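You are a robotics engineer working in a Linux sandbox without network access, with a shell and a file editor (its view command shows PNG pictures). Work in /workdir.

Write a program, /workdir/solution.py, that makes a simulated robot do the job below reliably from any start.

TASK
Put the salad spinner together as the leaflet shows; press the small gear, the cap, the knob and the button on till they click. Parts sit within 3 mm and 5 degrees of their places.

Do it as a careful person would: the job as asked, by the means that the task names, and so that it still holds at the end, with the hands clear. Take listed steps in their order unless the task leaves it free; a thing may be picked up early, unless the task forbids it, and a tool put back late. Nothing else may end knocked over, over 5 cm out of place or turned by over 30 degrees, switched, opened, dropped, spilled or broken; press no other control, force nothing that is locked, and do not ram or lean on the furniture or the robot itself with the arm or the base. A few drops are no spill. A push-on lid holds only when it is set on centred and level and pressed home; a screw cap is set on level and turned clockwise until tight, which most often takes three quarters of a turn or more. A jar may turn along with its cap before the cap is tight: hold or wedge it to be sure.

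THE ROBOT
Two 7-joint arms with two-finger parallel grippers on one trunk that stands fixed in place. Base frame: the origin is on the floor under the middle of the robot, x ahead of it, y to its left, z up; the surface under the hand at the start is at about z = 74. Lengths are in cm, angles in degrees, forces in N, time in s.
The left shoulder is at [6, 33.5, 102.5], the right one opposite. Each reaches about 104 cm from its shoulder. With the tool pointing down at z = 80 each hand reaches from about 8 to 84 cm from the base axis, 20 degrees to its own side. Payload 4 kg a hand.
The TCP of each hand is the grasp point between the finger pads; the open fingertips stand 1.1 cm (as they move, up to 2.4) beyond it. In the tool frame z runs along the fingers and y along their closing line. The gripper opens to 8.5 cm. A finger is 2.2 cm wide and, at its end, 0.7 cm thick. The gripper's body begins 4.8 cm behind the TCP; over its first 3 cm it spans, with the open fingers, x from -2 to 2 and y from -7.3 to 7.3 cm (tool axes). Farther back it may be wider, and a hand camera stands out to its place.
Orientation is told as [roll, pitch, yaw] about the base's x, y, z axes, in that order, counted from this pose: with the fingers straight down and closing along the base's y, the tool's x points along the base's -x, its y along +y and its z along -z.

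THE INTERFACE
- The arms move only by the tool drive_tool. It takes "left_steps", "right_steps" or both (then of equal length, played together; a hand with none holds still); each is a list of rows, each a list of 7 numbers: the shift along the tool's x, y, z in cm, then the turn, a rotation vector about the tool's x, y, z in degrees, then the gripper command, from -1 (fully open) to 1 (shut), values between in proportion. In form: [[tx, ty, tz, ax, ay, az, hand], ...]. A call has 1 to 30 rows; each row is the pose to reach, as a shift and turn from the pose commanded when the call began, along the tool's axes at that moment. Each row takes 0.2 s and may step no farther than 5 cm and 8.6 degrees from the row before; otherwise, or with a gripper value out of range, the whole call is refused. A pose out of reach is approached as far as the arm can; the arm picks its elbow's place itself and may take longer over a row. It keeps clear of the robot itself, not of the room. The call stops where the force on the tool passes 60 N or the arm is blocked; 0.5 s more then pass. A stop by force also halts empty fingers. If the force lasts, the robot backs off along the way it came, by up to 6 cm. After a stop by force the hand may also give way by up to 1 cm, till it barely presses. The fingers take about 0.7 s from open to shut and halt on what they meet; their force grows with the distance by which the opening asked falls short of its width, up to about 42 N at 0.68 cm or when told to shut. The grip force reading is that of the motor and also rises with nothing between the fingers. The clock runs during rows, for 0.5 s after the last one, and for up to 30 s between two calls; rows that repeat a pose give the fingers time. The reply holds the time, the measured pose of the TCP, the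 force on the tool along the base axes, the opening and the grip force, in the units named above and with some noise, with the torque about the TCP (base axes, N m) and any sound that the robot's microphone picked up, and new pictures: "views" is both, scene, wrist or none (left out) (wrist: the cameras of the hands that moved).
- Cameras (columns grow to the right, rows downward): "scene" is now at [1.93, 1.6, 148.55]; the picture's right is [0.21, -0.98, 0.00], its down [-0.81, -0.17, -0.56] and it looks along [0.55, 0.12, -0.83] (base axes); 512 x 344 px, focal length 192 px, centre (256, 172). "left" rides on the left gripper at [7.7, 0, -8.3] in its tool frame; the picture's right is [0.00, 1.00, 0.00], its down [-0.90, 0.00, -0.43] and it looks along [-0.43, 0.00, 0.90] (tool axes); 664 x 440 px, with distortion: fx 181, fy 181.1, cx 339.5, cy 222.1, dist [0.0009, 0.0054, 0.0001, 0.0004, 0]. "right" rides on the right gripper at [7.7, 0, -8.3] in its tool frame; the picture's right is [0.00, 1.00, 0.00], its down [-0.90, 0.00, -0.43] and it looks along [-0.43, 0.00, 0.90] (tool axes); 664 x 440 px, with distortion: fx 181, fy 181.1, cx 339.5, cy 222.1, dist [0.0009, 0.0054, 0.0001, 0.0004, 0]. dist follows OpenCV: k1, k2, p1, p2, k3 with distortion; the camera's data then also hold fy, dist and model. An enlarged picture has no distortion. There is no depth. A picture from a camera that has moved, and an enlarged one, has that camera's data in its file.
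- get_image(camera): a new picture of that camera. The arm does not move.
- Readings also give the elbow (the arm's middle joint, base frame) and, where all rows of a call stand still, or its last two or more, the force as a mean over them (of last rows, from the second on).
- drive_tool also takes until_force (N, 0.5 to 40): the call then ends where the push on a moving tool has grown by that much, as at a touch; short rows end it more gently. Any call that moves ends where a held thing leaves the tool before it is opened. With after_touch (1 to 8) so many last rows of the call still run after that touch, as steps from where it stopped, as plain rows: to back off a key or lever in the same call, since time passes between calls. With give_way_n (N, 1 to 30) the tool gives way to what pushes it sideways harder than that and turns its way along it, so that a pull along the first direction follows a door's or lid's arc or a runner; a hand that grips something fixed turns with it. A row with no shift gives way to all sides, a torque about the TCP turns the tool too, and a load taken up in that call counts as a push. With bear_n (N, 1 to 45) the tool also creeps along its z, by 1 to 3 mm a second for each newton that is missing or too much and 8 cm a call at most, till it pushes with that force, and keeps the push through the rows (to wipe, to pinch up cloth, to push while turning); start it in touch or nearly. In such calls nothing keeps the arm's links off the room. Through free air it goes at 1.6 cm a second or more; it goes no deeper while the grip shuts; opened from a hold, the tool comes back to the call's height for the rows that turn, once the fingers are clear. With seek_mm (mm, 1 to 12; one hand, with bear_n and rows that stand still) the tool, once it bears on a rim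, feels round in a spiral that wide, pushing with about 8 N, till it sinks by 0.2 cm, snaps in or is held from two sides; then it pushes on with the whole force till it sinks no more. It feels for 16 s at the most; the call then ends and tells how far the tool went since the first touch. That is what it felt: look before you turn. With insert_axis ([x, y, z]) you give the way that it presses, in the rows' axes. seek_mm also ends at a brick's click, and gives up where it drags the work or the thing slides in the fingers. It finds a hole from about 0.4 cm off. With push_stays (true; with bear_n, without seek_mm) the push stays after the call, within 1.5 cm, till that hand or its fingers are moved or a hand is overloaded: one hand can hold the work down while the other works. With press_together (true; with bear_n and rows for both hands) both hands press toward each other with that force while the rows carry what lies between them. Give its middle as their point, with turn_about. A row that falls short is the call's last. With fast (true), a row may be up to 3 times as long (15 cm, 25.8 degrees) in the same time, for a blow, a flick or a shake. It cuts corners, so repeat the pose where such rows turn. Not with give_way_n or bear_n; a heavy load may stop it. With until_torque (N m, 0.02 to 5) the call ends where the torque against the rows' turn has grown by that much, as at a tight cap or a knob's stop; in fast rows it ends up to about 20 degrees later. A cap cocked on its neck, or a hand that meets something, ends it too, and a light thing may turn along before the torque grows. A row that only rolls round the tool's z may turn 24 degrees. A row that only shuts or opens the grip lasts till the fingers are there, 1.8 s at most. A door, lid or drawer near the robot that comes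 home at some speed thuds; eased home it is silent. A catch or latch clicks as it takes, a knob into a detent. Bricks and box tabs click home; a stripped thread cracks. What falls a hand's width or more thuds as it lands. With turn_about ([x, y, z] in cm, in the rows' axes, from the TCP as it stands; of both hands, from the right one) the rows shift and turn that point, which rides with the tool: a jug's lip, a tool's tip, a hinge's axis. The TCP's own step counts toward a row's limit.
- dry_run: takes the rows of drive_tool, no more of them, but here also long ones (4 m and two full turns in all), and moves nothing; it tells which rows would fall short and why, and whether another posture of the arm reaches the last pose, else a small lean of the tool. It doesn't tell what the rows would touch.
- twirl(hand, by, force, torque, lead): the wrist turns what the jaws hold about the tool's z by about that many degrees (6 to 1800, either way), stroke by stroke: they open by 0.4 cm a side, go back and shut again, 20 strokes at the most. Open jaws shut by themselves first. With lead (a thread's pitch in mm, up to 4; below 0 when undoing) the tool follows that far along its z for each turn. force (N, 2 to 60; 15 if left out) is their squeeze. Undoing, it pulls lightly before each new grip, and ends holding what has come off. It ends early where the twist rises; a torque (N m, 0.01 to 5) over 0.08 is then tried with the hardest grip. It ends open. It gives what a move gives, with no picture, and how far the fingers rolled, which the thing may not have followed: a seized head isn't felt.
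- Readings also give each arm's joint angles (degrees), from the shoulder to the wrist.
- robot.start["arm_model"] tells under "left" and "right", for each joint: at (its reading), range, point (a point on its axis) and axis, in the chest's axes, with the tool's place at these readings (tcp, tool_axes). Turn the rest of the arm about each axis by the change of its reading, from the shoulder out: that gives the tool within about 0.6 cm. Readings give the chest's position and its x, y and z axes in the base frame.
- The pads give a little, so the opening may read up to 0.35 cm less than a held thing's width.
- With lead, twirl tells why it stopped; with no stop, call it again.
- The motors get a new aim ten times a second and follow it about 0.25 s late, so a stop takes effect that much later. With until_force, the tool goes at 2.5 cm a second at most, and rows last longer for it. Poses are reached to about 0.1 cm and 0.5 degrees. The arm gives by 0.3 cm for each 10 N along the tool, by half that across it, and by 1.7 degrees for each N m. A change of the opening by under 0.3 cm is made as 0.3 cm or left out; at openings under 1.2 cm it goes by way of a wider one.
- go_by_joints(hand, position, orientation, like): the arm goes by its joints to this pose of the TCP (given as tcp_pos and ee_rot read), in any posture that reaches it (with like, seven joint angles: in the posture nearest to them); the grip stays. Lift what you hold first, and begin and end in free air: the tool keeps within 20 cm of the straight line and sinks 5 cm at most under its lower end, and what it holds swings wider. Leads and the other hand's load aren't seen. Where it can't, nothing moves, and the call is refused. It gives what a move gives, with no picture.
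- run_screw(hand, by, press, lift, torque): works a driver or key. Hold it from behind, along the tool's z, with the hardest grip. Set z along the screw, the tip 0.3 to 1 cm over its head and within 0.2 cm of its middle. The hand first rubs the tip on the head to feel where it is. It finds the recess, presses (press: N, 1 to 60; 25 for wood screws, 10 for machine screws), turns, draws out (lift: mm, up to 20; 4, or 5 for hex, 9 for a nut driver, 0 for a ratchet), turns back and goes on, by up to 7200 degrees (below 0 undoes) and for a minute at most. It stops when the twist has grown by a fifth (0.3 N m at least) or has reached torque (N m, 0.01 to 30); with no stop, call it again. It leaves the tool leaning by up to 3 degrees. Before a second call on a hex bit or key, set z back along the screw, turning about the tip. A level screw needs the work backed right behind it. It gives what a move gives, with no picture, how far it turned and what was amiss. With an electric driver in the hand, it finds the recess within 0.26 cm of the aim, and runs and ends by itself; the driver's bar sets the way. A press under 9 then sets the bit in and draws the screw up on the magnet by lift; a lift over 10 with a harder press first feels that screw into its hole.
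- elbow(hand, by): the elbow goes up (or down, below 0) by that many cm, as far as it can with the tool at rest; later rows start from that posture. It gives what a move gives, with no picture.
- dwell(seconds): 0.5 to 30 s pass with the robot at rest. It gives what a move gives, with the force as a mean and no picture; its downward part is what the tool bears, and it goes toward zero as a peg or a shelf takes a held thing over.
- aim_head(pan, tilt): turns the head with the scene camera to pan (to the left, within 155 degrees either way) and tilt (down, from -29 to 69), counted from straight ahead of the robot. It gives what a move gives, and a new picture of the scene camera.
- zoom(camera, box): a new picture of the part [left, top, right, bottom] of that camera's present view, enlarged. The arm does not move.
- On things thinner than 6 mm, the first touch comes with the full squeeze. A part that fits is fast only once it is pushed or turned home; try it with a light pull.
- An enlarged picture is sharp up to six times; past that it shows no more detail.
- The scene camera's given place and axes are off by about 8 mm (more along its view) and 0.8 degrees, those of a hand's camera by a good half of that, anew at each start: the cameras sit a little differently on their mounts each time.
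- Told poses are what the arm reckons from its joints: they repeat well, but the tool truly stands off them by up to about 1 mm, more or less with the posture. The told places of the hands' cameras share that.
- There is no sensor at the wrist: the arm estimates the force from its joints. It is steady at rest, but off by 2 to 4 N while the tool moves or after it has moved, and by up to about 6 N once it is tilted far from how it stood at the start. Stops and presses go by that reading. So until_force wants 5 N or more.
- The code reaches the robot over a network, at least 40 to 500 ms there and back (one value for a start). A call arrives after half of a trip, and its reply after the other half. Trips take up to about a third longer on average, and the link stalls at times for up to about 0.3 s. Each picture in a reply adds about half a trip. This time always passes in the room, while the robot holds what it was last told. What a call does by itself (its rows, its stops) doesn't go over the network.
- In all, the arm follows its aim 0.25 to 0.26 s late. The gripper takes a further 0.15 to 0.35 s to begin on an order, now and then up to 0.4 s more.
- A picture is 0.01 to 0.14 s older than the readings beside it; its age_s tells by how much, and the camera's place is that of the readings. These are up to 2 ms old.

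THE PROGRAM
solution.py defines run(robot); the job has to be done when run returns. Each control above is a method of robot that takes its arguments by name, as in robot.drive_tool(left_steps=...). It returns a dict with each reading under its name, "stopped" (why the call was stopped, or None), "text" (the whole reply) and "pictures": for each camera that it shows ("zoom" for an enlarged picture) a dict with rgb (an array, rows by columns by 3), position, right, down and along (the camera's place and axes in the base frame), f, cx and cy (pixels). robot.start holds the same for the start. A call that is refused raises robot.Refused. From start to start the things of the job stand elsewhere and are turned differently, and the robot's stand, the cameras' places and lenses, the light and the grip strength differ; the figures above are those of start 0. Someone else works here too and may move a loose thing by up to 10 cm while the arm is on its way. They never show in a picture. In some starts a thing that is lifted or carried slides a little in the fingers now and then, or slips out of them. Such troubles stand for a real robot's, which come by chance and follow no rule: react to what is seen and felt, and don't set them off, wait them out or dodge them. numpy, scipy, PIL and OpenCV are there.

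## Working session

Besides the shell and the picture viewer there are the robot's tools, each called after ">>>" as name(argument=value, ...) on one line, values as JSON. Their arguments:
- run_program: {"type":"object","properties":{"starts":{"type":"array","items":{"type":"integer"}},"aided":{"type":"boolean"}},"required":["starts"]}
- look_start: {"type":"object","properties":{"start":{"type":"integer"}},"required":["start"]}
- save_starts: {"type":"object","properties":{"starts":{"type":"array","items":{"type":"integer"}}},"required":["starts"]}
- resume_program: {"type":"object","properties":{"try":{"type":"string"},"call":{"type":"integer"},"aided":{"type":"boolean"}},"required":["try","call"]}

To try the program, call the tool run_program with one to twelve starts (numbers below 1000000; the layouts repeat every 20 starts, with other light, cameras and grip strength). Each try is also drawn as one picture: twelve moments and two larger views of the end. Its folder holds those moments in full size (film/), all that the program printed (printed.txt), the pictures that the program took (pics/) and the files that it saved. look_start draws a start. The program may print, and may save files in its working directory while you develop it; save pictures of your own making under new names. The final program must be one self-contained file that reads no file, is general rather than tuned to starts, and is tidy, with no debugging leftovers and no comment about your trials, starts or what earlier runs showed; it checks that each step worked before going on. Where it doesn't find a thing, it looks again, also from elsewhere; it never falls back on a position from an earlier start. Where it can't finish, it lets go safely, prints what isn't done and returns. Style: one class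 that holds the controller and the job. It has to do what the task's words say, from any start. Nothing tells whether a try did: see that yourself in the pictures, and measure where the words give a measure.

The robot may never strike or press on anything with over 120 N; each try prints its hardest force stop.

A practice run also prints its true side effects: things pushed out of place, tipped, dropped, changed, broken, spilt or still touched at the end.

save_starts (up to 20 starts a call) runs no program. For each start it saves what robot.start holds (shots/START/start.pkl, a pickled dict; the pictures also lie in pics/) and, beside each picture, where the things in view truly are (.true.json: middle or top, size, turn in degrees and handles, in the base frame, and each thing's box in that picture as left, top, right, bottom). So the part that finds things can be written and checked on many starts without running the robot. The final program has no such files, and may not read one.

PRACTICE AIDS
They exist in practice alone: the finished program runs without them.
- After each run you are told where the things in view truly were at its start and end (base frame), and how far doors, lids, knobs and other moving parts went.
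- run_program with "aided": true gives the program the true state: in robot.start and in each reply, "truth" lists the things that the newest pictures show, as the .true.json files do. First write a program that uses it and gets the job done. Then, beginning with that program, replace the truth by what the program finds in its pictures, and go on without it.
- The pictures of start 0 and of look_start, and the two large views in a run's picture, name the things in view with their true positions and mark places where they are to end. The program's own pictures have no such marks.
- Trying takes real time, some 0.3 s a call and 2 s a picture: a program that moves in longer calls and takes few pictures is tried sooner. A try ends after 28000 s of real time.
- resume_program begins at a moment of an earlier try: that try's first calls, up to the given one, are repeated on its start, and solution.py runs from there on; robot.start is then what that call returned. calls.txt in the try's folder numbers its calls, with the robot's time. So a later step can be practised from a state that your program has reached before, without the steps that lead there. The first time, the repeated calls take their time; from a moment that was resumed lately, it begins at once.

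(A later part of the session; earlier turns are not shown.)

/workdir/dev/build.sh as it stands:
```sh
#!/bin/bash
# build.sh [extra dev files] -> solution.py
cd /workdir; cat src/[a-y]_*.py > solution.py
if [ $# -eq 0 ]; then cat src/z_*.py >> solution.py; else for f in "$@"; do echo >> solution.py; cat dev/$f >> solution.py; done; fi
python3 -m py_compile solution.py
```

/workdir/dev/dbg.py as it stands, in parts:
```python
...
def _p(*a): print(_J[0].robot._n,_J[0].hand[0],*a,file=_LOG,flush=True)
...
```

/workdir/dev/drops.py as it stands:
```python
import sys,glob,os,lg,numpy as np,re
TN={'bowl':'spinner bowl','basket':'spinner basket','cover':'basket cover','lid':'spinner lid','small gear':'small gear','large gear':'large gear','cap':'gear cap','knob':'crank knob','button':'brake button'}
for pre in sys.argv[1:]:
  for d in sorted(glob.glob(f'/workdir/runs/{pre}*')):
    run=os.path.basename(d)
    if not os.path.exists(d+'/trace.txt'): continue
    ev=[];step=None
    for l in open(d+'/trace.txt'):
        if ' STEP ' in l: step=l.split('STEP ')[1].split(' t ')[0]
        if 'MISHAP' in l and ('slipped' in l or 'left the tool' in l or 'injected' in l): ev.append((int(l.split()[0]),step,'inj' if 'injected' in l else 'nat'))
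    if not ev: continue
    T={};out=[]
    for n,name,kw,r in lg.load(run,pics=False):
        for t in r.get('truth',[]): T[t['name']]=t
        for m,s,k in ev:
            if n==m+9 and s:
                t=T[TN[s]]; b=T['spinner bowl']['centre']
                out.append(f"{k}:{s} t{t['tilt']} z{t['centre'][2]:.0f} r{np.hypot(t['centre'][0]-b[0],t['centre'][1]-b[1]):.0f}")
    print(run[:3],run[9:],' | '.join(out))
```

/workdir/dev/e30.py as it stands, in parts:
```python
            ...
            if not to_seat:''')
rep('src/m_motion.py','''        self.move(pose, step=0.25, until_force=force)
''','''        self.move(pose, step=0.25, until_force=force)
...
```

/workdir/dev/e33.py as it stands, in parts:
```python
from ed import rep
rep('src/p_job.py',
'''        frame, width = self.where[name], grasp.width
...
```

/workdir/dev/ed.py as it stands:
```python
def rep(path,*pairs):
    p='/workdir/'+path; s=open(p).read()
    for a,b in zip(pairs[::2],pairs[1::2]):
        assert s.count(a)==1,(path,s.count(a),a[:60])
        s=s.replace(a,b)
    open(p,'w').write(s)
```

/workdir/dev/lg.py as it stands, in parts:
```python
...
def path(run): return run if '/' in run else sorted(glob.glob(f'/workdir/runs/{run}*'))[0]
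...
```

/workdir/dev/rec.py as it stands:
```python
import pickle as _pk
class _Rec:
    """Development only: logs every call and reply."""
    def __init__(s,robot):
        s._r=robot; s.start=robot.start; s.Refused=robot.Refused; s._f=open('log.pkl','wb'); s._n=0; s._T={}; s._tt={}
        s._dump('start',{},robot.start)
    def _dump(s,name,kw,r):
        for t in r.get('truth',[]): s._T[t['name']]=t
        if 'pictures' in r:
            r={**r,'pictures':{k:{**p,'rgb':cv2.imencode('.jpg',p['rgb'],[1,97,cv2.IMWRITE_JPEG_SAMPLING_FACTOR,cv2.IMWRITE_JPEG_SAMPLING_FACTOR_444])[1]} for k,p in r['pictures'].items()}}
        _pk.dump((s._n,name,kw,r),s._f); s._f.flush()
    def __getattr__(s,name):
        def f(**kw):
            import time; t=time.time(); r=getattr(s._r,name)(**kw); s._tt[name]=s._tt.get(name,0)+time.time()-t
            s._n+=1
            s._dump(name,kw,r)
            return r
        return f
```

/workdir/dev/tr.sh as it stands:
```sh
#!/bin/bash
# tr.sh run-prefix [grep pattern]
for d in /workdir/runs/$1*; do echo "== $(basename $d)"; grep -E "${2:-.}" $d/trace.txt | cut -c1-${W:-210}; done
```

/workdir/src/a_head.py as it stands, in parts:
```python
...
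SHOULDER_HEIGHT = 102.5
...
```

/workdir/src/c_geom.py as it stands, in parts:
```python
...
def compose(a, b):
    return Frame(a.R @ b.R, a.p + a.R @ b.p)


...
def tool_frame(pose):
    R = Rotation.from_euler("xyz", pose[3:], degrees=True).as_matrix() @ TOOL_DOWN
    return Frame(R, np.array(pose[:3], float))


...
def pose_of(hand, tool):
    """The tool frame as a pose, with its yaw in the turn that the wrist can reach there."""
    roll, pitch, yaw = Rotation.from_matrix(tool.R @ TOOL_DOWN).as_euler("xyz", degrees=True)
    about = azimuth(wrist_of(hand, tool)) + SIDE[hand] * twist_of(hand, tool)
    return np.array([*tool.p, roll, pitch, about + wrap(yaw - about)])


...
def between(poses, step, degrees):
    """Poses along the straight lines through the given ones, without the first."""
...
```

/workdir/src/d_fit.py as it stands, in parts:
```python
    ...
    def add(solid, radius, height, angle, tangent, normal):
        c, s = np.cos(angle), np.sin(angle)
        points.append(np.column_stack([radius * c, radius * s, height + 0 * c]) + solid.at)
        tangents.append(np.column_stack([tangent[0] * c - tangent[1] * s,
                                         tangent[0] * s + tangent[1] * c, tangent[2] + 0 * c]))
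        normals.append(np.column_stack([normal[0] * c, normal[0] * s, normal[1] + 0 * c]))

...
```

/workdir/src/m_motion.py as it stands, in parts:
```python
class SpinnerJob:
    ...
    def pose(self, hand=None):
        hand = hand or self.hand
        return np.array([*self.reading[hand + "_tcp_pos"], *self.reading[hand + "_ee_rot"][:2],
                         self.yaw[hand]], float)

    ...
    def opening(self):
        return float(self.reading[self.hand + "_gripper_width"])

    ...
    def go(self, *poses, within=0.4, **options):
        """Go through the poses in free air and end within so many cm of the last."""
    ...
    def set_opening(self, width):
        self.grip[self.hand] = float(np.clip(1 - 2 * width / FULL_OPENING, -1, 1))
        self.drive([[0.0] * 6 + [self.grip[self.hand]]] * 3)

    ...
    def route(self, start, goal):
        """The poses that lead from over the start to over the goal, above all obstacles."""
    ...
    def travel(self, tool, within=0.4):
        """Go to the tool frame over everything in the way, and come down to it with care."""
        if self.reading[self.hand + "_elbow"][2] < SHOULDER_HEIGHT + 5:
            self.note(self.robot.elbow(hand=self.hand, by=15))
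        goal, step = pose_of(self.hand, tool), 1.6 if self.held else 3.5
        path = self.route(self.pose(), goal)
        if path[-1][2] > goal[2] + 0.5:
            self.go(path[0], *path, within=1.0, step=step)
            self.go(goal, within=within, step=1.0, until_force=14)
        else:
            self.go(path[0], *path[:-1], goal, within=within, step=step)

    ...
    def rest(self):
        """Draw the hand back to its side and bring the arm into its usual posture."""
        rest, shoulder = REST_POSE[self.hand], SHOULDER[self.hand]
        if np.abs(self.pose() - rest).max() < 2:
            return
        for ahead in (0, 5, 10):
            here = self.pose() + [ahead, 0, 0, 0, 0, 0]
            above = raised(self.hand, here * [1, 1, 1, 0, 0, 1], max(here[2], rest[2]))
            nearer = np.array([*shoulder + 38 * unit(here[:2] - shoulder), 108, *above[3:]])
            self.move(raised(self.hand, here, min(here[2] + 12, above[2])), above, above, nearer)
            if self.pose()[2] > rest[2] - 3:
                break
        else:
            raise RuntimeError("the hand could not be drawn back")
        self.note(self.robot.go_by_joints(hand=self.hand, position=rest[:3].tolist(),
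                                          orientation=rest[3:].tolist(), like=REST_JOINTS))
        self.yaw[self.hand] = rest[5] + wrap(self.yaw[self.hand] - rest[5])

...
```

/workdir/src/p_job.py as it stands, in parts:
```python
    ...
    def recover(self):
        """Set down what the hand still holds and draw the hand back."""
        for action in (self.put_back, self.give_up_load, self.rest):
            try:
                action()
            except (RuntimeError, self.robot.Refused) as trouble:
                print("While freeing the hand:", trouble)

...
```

```bash
cd /workdir/dev; cat > e34.py <<'E'
from ed import rep
rep('src/m_motion.py',
'''        if self.reading[self.hand + "_elbow"][2] < SHOULDER_HEIGHT + 5:
''','''        shoulder_swung_over = self.reading[self.hand + "_joint angles"][1] < -15
        if shoulder_swung_over and not self.held:
            self.rest()
        if self.reading[self.hand + "_elbow"][2] < SHOULDER_HEIGHT + 5:
''',
'''        for ahead in (0, 5, 10):
''','''        for ahead, lift in ((0, 12), (5, 12), (10, 12), (0, 0)):
''','min(here[2] + 12, above[2])','min(here[2] + lift, above[2])')
rep('src/p_job.py','''            except (RuntimeError, self.robot.Refused) as trouble:
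                print("While''','''            except Exception as trouble:
                print("While''','''            except (RuntimeError, self.robot.Refused) as trouble:
                print("Trying''','''            except Exception as trouble:
                print("Trying''')
E
python3 e34.py; cat > inj_r.py <<'E'
_INJ=('basket','cover','lid')
_D=D
class D(_D):
    _done=None
    def missing(s): return [n for n in super().missing() if n in _INJ]
    def travel(s,tool,*a,**k):
        if s._done is None: s._done=set(); s._rng=np.random.default_rng(int(abs(s.robot.start['left_tcp_pos'][0]*1000+s.robot.start['right_tcp_pos'][1]*77)+s.robot.start['pictures']['scene']['rgb'].sum()))
        caller=__import__('sys')._getframe(1).f_code.co_name
        if s.held and caller=='set_on' and s.held.name in _INJ and s.held.name not in s._done:
            s._done.add(s.held.name); want=s._rng.uniform(2,13)
            goal=pose_of(s.hand,tool); path=between([s.pose(),*s.route(s.pose(),goal)],1.6,7.5)
            n=next(i for i,p in enumerate(path) if np.linalg.norm((compose(tool_frame(p),s.held.frame).p-s.where['bowl'].p)[:2])<want)
            s.go(*path[:n+1],within=1.0,step=1.6)
            w=s.opening(); s.set_opening(w+1.0); s.set_opening(0)
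            _p('INJECT',s.held.name,'at r %.1f'%want,'spinner',s.where['bowl'].p.round(1))
            raise RuntimeError('injected drop')
        return super().travel(tool,*a,**k)
E
./build.sh rec.py dbg.py inj_r.py
```

```text
(no output)
```

>>> run_program(starts=[500,501,502,503,504,505,506,507], aided=true)

```text
start 500: the program ran to its end; ended at 596 s after 284 calls; force stops 0; side effects: none; picture: runs/027_start500/film.png
truly, at the start (base frame, cm): spinner bowl middle [56.9, 6.9, 79.3], turned -91.0 degrees; spinner basket middle [45.2, 40.2, 79.7], turned 58.0 degrees; basket cover middle [65.5, 30.0, 74.7], turned 0.0 degrees; spinner lid middle [64.3, -14.0, 75.9], turned -90.0 degrees; large gear middle [46.5, -28.5, 75.8], turned -119.0 degrees; small gear middle [45.3, -6.9, 75.7], turned 121.0 degrees; gear cap middle [39.1, -8.4, 75.1], turned -161.0 degrees; crank knob middle [42.9, -14.3, 75.7], turned -33.0 degrees; brake button middle [37.3, -29.6, 75.1], turned 107.0 degrees; prep board middle [45.4, -18.3, 74.3], turned -95.0 degrees
truly, at the end (base frame, cm): spinner bowl middle [57.0, 7.0, 79.3], turned -91.0 degrees; spinner basket middle [56.9, 6.9, 80.7], turned -19.0 degrees; basket cover middle [57.0, 6.9, 83.8], turned -50.0 degrees; spinner lid middle [57.0, 7.0, 85.8], turned -24.0 degrees; large gear middle [46.5, -28.5, 75.8], turned -119.0 degrees; small gear middle [45.3, -6.9, 75.7], turned 121.0 degrees; gear cap middle [39.1, -8.4, 75.1], turned -161.0 degrees; crank knob middle [43.1, -14.4, 75.7], turned -37.0 degrees; brake button middle [37.3, -29.6, 75.1], turned 107.0 degrees; checked tea towel middle [76.7, 63.5, 76.4], its own corners [[80.3, 58.5, 74.1], [64.6, 65.3, 74.1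], [69.2, 56.8, 74.1], [95.3, 70.0, 74.1]], 17% lying open
Trying again: injected drop
Trying again: injected drop
Trying again: injected drop
Trying again: the lid was not found
The salad spinner is assembled.

start 501: the program ran to its end; ended at 478 s after 251 calls; force stops 0; side effects: none; picture: runs/027_start501/film.png
truly, at the start (base frame, cm): spinner bowl middle [56.0, 18.4, 79.3], turned -3.0 degrees; spinner basket middle [45.7, 41.2, 79.7], turned 79.0 degrees; basket cover middle [65.0, 38.5, 74.7], turned -90.0 degrees; spinner lid middle [64.0, -9.0, 75.9], turned -90.0 degrees; large gear middle [46.4, -23.1, 75.8], turned -34.0 degrees; small gear middle [50.0, 1.7, 75.4], turned -106.0 degrees; gear cap middle [46.1, -9.1, 75.4], turned 155.0 degrees; crank knob middle [50.0, -4.7, 75.7], turned -177.0 degrees; brake button middle [40.9, -11.7, 75.8], turned 163.0 degrees; prep board middle [43.8, -11.5, 74.3], turned -92.0 degrees
truly, at the end (base frame, cm): spinner bowl middle [56.0, 18.3, 79.3], turned -2.0 degrees; spinner basket middle [56.1, 18.3, 80.7], turned -11.0 degrees; basket cover middle [56.1, 18.4, 83.8], turned 48.0 degrees; spinner lid middle [56.0, 18.2, 85.8], turned -133.0 degrees; large gear middle [46.4, -23.1, 75.8], turned -34.0 degrees; small gear middle [50.0, 1.7, 75.4], turned -106.0 degrees; gear cap middle [46.1, -9.1, 75.4], turned 155.0 degrees; crank knob middle [50.0, -4.7, 75.7], turned -177.0 degrees; brake button middle [40.9, -11.7, 75.8], turned 163.0 degrees; checked tea towel middle [76.7, 68.5, 76.4], its own corners [[80.4, 63.4, 74.1], [64.6, 70.2, 74.1], [69.3, 61.8, 74.1], [95.3, 74.9, 74.1]], 17% lying open
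Trying again: injected drop
Trying again: injected drop
Trying again: injected drop
The salad spinner is assembled.

start 502: the program ran to its end; ended at 319 s after 133 calls; force stops 0; side effects: none; picture: runs/027_start502/film.png
truly, at the start (base frame, cm): spinner bowl middle [55.3, 12.9, 79.3], turned -98.0 degrees; spinner basket middle [40.2, 35.7, 79.7], turned -74.0 degrees; basket cover middle [60.5, 39.6, 74.7], turned -180.0 degrees; spinner lid middle [65.7, -17.4, 75.9], turned -94.0 degrees; large gear middle [39.8, -23.4, 75.8], turned 147.0 degrees; small gear middle [40.2, -8.0, 75.7], turned 50.0 degrees; gear cap middle [33.5, -15.2, 75.2], turned -155.0 degrees; crank knob middle [50.9, -2.2, 75.0], turned -146.0 degrees; brake button middle [42.5, -13.8, 75.8], turned -98.0 degrees; spinner leaflet middle [81.5, 18.6, 87.3], turned -91.0 degrees; prep board middle [40.6, -17.9, 74.3], turned -86.0 degrees
truly, at the end (base frame, cm): spinner bowl middle [55.3, 12.9, 79.3], turned -98.0 degrees; spinner basket middle [45.5, 35.7, 79.3], turned 173.0 degrees; basket cover middle [60.5, 39.6, 74.7], turned -180.0 degrees; spinner lid middle [65.7, -17.4, 75.9], turned -94.0 degrees; large gear middle [39.8, -23.4, 75.8], turned 147.0 degrees; small gear middle [40.2, -8.0, 75.7], turned 50.0 degrees; gear cap middle [33.5, -15.2, 75.2], turned -155.0 degrees; crank knob middle [50.9, -2.2, 75.0], turned -146.0 degrees; brake button middle [42.5, -13.8, 75.8], turned -98.0 degrees; checked tea towel middle [71.7, 63.5, 76.4], its own corners [[75.3, 58.5, 74.1], [59.6, 65.3, 74.1], [64.2, 56.8, 74.1], [90.3, 70.0, 74.1]], 17% lying open
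Trying again: injected drop
Trying again: there is no way to take the basket
Trying again: there is no way to take the basket
Trying again: there is no way to take the basket
Trying again: there is no way to take the basket
Trying again: there is no way to take the basket
Not done: basket, cover, lid

start 503: the program ran to its end; ended at 312 s after 132 calls; force stops 0; side effects: none; picture: runs/027_start503/film.png
truly, at the start (base frame, cm): spinner bowl middle [57.7, -5.3, 79.3], turned -86.0 degrees; spinner basket middle [44.0, 20.3, 79.7], turned 36.0 degrees; basket cover middle [65.7, 17.6, 74.7], turned -91.0 degrees; spinner lid middle [62.7, -29.9, 75.9], turned -92.0 degrees; large gear middle [43.9, -37.8, 75.8], turned -84.0 degrees; small gear middle [37.4, -30.0, 75.7], turned 108.0 degrees; gear cap middle [37.1, -40.9, 75.1], turned -140.0 degrees; crank knob middle [48.6, -26.6, 75.7], turned -2.0 degrees; brake button middle [42.8, -28.0, 75.8], turned -107.0 degrees; prep board middle [43.1, -30.8, 74.3], turned -84.0 degrees
truly, at the end (base frame, cm): spinner bowl middle [57.7, -5.3, 79.3], turned -86.0 degrees; spinner basket middle [45.4, 19.2, 79.3], turned 46.0 degrees; basket cover middle [65.7, 17.6, 74.7], turned -91.0 degrees; spinner lid middle [62.7, -29.9, 75.9], turned -92.0 degrees; large gear middle [43.9, -37.8, 75.8], turned -84.0 degrees; small gear middle [37.4, -30.0, 75.7], turned 108.0 degrees; gear cap middle [37.1, -40.9, 75.1], turned -140.0 degrees; crank knob middle [48.6, -26.6, 75.7], turned -2.0 degrees; brake button middle [42.8, -28.0, 75.8], turned -107.0 degrees; prep board middle [43.1, -30.8, 74.3], turned -84.0 degrees; checked tea towel middle [76.7, 48.5, 76.4], its own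 corners [[80.4, 43.5, 74.1], [64.6, 50.3, 74.1], [69.2, 41.8, 74.1], [95.3, 55.0, 74.1]], 17% lying open
Trying again: injected drop
Trying again: there is no way to take the basket
Trying again: there is no way to take the basket
Trying again: there is no way to take the basket
Trying again: there is no way to take the basket
Trying again: there is no way to take the basket
Not done: basket, cover, lid

start 504: the program ran to its end; ended at 745 s after 297 calls; force stops 0; side effects: none; picture: runs/027_start504/film.png
truly, at the start (base frame, cm): spinner bowl middle [63.8, -0.5, 79.3], turned -78.0 degrees; spinner basket middle [46.1, 31.1, 79.7], turned 15.0 degrees; basket cover middle [66.6, 22.0, 74.7], turned -89.0 degrees; spinner lid middle [73.6, -34.2, 75.9], turned -85.0 degrees; large gear middle [47.0, -37.9, 75.8], turned 94.0 degrees; small gear middle [51.8, -20.4, 75.4], turned -112.0 degrees; gear cap middle [34.9, -39.1, 74.7], turned 73.0 degrees; crank knob middle [34.4, -24.6, 75.0], turned 146.0 degrees; brake button middle [39.0, -32.0, 75.8], turned 35.0 degrees; prep board middle [44.5, -26.5, 74.3], turned -90.0 degrees
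truly, at the end (base frame, cm): spinner bowl middle [63.7, -0.5, 79.3], turned -78.0 degrees; spinner basket middle [63.7, -0.5, 80.7], turned -34.0 degrees; basket cover middle [73.0, 7.3, 81.0], turned -78.0 degrees; spinner lid middle [73.6, -34.2, 75.9], turned -85.0 degrees; large gear middle [47.0, -37.9, 75.8], turned 94.0 degrees; small gear middle [51.8, -20.4, 75.4], turned -112.0 degrees; gear cap middle [34.9, -39.1, 74.7], turned 73.0 degrees; crank knob middle [34.4, -24.6, 75.0], turned 146.0 degrees; brake button middle [39.0, -32.0, 75.8], turned 35.0 degrees; checked tea towel middle [76.7, 53.5, 76.4], its own corners [[80.3, 48.5, 74.1], [64.6, 55.3, 74.1], [69.2, 46.8, 74.1], [95.3, 60.0, 74.1]], 17% lying open; prep board middle [44.5, -26.5, 74.3], turned -90.0 degrees
Trying again: injected drop
Trying again: a move was stopped: stopped in row 5 (left hand): the held thing left the tool; the commanded pose is now the measured one
Trying again: a move was stopped: stopped in row 4 (left hand): the held thing left the tool; the commanded pose is now the measured one
Trying again: injected drop
Trying again: nothing bears the cover there
Trying again: there is no way to take the cover
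Trying again: there is no way to take the cover
Trying again: nothing bears the cover there
Trying again: there is no way to take the cover
Trying again: there is no way to take the cover
Not done: cover, lid

start 505: the program ran to its end; ended at 539 s after 258 calls; force stops 0; side effects: none; picture: runs/027_start505/film.png
truly, at the start (base frame, cm): spinner bowl middle [54.0, -3.9, 79.3], turned -104.0 degrees; spinner basket middle [38.7, 19.2, 79.7], turned -89.0 degrees; basket cover middle [59.8, 19.8, 74.7], turned -89.0 degrees; spinner lid middle [68.5, -38.6, 75.9], turned -107.0 degrees; large gear middle [41.5, -43.5, 75.8], turned -147.0 degrees; small gear middle [46.9, -18.5, 75.4], turned -108.0 degrees; gear cap middle [40.1, -18.4, 75.2], turned -146.0 degrees; crank knob middle [32.9, -21.7, 75.0], turned 180.0 degrees; brake button middle [46.4, -29.6, 75.8], turned -165.0 degrees; prep board middle [40.9, -31.6, 74.3], turned -88.0 degrees
truly, at the end (base frame, cm): spinner bowl middle [54.0, -3.9, 79.3], turned -104.0 degrees; spinner basket middle [54.1, -3.9, 80.7], turned -72.0 degrees; basket cover middle [54.1, -3.9, 83.8], turned -171.0 degrees; spinner lid middle [54.1, -3.9, 85.8], turned 92.0 degrees; large gear middle [41.5, -43.5, 75.8], turned -147.0 degrees; small gear middle [46.9, -18.5, 75.4], turned -108.0 degrees; gear cap middle [40.1, -18.4, 75.2], turned -146.0 degrees; crank knob middle [32.9, -21.7, 75.0], turned 180.0 degrees; brake button middle [46.4, -29.6, 75.8], turned -165.0 degrees; prep board middle [40.9, -31.6, 74.3], turned -88.0 degrees; checked tea towel middle [71.7, 48.5, 76.4], its own corners [[75.4, 43.4, 74.1], [59.6, 50.2, 74.1], [64.3, 41.8, 74.1], [90.3, 54.9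, 74.1]], 17% lying open
Trying again: injected drop
Trying again: injected drop
Trying again: injected drop
The salad spinner is assembled.

start 506: the program ran to its end; ended at 614 s after 269 calls; force stops 0; side effects: none; picture: runs/027_start506/film.png
truly, at the start (base frame, cm): spinner bowl middle [63.6, 15.7, 79.3], turned 176.0 degrees; spinner basket middle [45.3, 37.3, 79.7], turned 9.0 degrees; basket cover middle [69.9, 43.5, 74.7], turned -87.0 degrees; spinner lid middle [64.7, -6.6, 75.9], turned -90.0 degrees; large gear middle [46.9, -17.3, 75.8], turned 142.0 degrees; small gear middle [37.2, -9.1, 75.4], turned 15.0 degrees; gear cap middle [51.5, 0.3, 75.1], turned 61.0 degrees; crank knob middle [36.7, -15.2, 75.0], turned -7.0 degrees; brake button middle [40.7, -3.2, 75.8], turned -81.0 degrees; prep board middle [44.5, -11.5, 74.3], turned -90.0 degrees; spinner leaflet middle [87.0, 11.8, 87.3], turned -90.0 degrees
truly, at the end (base frame, cm): spinner bowl middle [63.7, 15.8, 79.3], turned 176.0 degrees; spinner basket middle [63.7, 15.7, 80.7], turned -53.0 degrees; basket cover middle [63.7, 15.6, 83.8], turned -161.0 degrees; spinner lid middle [63.6, 15.7, 85.8], turned -127.0 degrees; large gear middle [46.9, -17.3, 75.8], turned 142.0 degrees; small gear middle [37.2, -9.1, 75.4], turned 15.0 degrees; gear cap middle [51.5, 0.3, 75.1], turned 61.0 degrees; crank knob middle [36.7, -15.2, 75.0], turned -7.0 degrees; brake button middle [40.7, -3.2, 75.8], turned -81.0 degrees; checked tea towel middle [76.7, 68.5, 76.4], its own corners [[80.4, 63.4, 74.1], [64.6, 70.2, 74.1], [69.3, 61.8, 74.1], [95.3, 74.9, 74.1]], 17% lying open
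Trying again: injected drop
Trying again: a move was stopped: stopped in row 12 (left hand): the held thing left the tool; the commanded pose is now the measured one
Trying again: injected drop
The salad spinner is assembled.

start 507: the program ran to its end; ended at 415 s after 211 calls; force stops 0; side effects: none; picture: runs/027_start507/film.png
truly, at the start (base frame, cm): spinner bowl middle [50.8, 10.3, 79.3], turned 175.0 degrees; spinner basket middle [28.4, 25.4, 79.7], turned -109.0 degrees; basket cover middle [51.8, 38.2, 74.7], turned -85.0 degrees; spinner lid middle [50.2, -13.6, 75.9], turned -94.0 degrees; large gear middle [33.6, -24.0, 75.8], turned -14.0 degrees; small gear middle [22.2, -7.9, 75.4], turned -34.0 degrees; gear cap middle [23.7, -24.7, 75.4], turned 104.0 degrees; crank knob middle [35.6, 1.3, 75.0], turned -110.0 degrees; brake button middle [26.1, -1.7, 75.0], turned 179.0 degrees; spinner leaflet middle [72.9, 3.7, 87.3], turned -91.0 degrees; prep board middle [29.5, -16.5, 74.3], turned -90.0 degrees
truly, at the end (base frame, cm): spinner bowl middle [50.8, 10.3, 79.3], turned 175.0 degrees; spinner basket middle [50.8, 10.3, 80.7], turned -134.0 degrees; basket cover middle [50.7, 10.3, 83.8], turned 40.0 degrees; spinner lid middle [50.8, 10.4, 85.8], turned -178.0 degrees; large gear middle [33.6, -24.0, 75.8], turned -14.0 degrees; small gear middle [22.2, -7.9, 75.4], turned -34.0 degrees; gear cap middle [23.7, -24.7, 75.4], turned 104.0 degrees; crank knob middle [35.6, 1.3, 75.0], turned -110.0 degrees; brake button middle [26.1, -1.7, 75.0], turned 179.0 degrees; checked tea towel middle [61.7, 63.5, 76.4], its own corners [[65.3, 58.5, 74.1], [49.6, 65.3, 74.1], [54.2, 56.8, 74.1], [80.3,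 70.0, 74.1]], 17% lying open
Trying again: injected drop
Trying again: injected drop
Trying again: injected drop
The salad spinner is assembled.
```

```bash
cd /workdir; W=120 dev/tr.sh 027 'INJECT' | awk '/==/{printf "\n%s ",$2;next}{printf "%s r%s; ",$4,$7}'; echo; cd dev; timeout 300 python3 drops.py 027; cd ..; grep -A40 "INJECT cover" runs/027_start504/trace.txt | grep "plan\|feel\|held\|MISH\|here" | cut -c1-190; ls runs/027_start502/film | tail -4; python3 - <<'E'
import cv2,glob
ims=[cv2.imread(sorted(glob.glob(f'/workdir/runs/027_start{s}/film/*'))[-1]) for s in (502,504)]
print([i.shape for i in ims])
cv2.imwrite('/workdir/pics/m.png',cv2.hconcat([cv2.resize(i,(640,int(640*i.shape[0]/i.shape[1]))) for i in ims]))
E
```

```text
027_start500 basket r3.7; cover r5.6; lid r11.6; 
027_start501 basket r11.4; cover r9.5; lid r6.8; 
027_start502 basket r12.1; 
027_start503 basket r12.3; 
027_start504 basket r6.5; cover r11.2; 
027_start505 basket r8.0; cover r2.8; lid r7.0; 
027_start506 basket r6.6; lid r13.0; 
027_start507 basket r2.2; cover r9.9; lid r7.9; 
027 500 inj:basket t0 z81 r0 | inj:cover t12 z86 r5 | inj:lid t41 z81 r16
027 501 inj:basket t0 z80 r18 | inj:cover t0 z75 r16 | inj:lid t12 z86 r8
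027 502 inj:basket t156 z79 r27
027 503 inj:basket t156 z79 r30
027 504 inj:basket t0 z80 r36 | nat:basket t0 z80 r36 | nat:basket t0 z81 r0 | inj:cover t70 z81 r11
027 505 inj:basket t0 z80 r28 | inj:cover t12 z87 r2 | inj:lid t0 z76 r19
027 506 inj:basket t0 z80 r28 | nat:cover t0 z75 r21 | inj:lid t35 z80 r17
027 507 inj:basket t0 z81 r0 | inj:cover t0 z75 r16 | inj:lid t0 z76 r21
173 l MISHAP RuntimeError: injected drop @ ['bring', 'bring', 'set_on', 'travel'] [9.1, 55.5, -36.6, 49.5, 29.8, 82.1, 57.7]
192 l plan cover stage t20 pick [ 73.   7.  84.  -0.  15. 220.] put [58. 23. 79.  0. 65. 78.] tips [0.31 0.25 1.7 ] p85 h0.65 o1.2 5.7s 3 dry
196 l here cover [71.86  6.24 81.05] t70.0 y-27 sup 0.86 125/146 st0.00 err [ 0.07 -0.04 -0.11] T70 d [-0.01 -0.01 -0.  ] w 4.21
201 l feel left 0.04 F [-0.3, 0.5, 0.6] 
207 l held cover [58.16 22.38 79.76] t22.7 y-144 sup 0.87 115/132 st0.00 err [-0.   -0.08  0.  ] T23 d [ 0.01 -0.08 -0.2 ] w 2.92
209 l feel left 0.05 F [0.4, 0.7, 0.6] 
209 l MISHAP RuntimeError: nothing bears the cover there @ ['bring', 'bring', 'put_down'] [-42.4, 106.4, -94.5, 61.2, 38.2, 83.6, 91.0]
214 l held cover [71.95  6.12 83.92] t61.7 y-19 sup 0.91 114/126 st0.00 err [ 0.11  0.03 -0.15] T61 d [-0.03  0.14  0.15] w 2.88
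216 l feel left 1.11 F [0.4, -1.5, 1.0] 
229 l plan cover NONE
229 l MISHAP RuntimeError: there is no way to take the cover @ ['bring', 'bring', 'free'] [-11.8, 51.6, -43.8, 55.7, 32.9, 83.5, 79.7]
239 r plan cover NONE
239 r MISHAP RuntimeError: there is no way to take the cover @ ['bring', 'bring', 'free'] [-4.3, 52.0, -46.1, 56.3, 34.7, 83.5, 78.6]
250 l plan cover stage t10 pick [ 73.   7.  83.   0.  13. 219.] put [58. 24. 78.  0. 65. 78.] tips [0.31 0.25 1.21] p75 h1.10 o1.2 4.7s 4 dry
255 l here cover [72.55  6.62 80.67] t62.5 y-21 sup 0.89 129/146 st0.00 err [ 0.13  0.02 -0.11] T62 d [ 0.04 -0.03 -0.  ] w 4.28
257 l feel left 0.16 F [3.1, -0.2, 1.7] 
263 l held cover [58.08 22.2  78.31] t14.6 y-142 sup 0.90 118/131 st0.00 err [ 0.03 -0.07 -0.01] T15 d [-0.03 -0.02 -0.13] w 2.92
265 l feel left 0.08 F [1.1, 0.2, 1.9] 
08_197s.png
09_232s.png
10_280s.png
11_319s.png
[(400, 640, 3), (400, 640, 3)]
```

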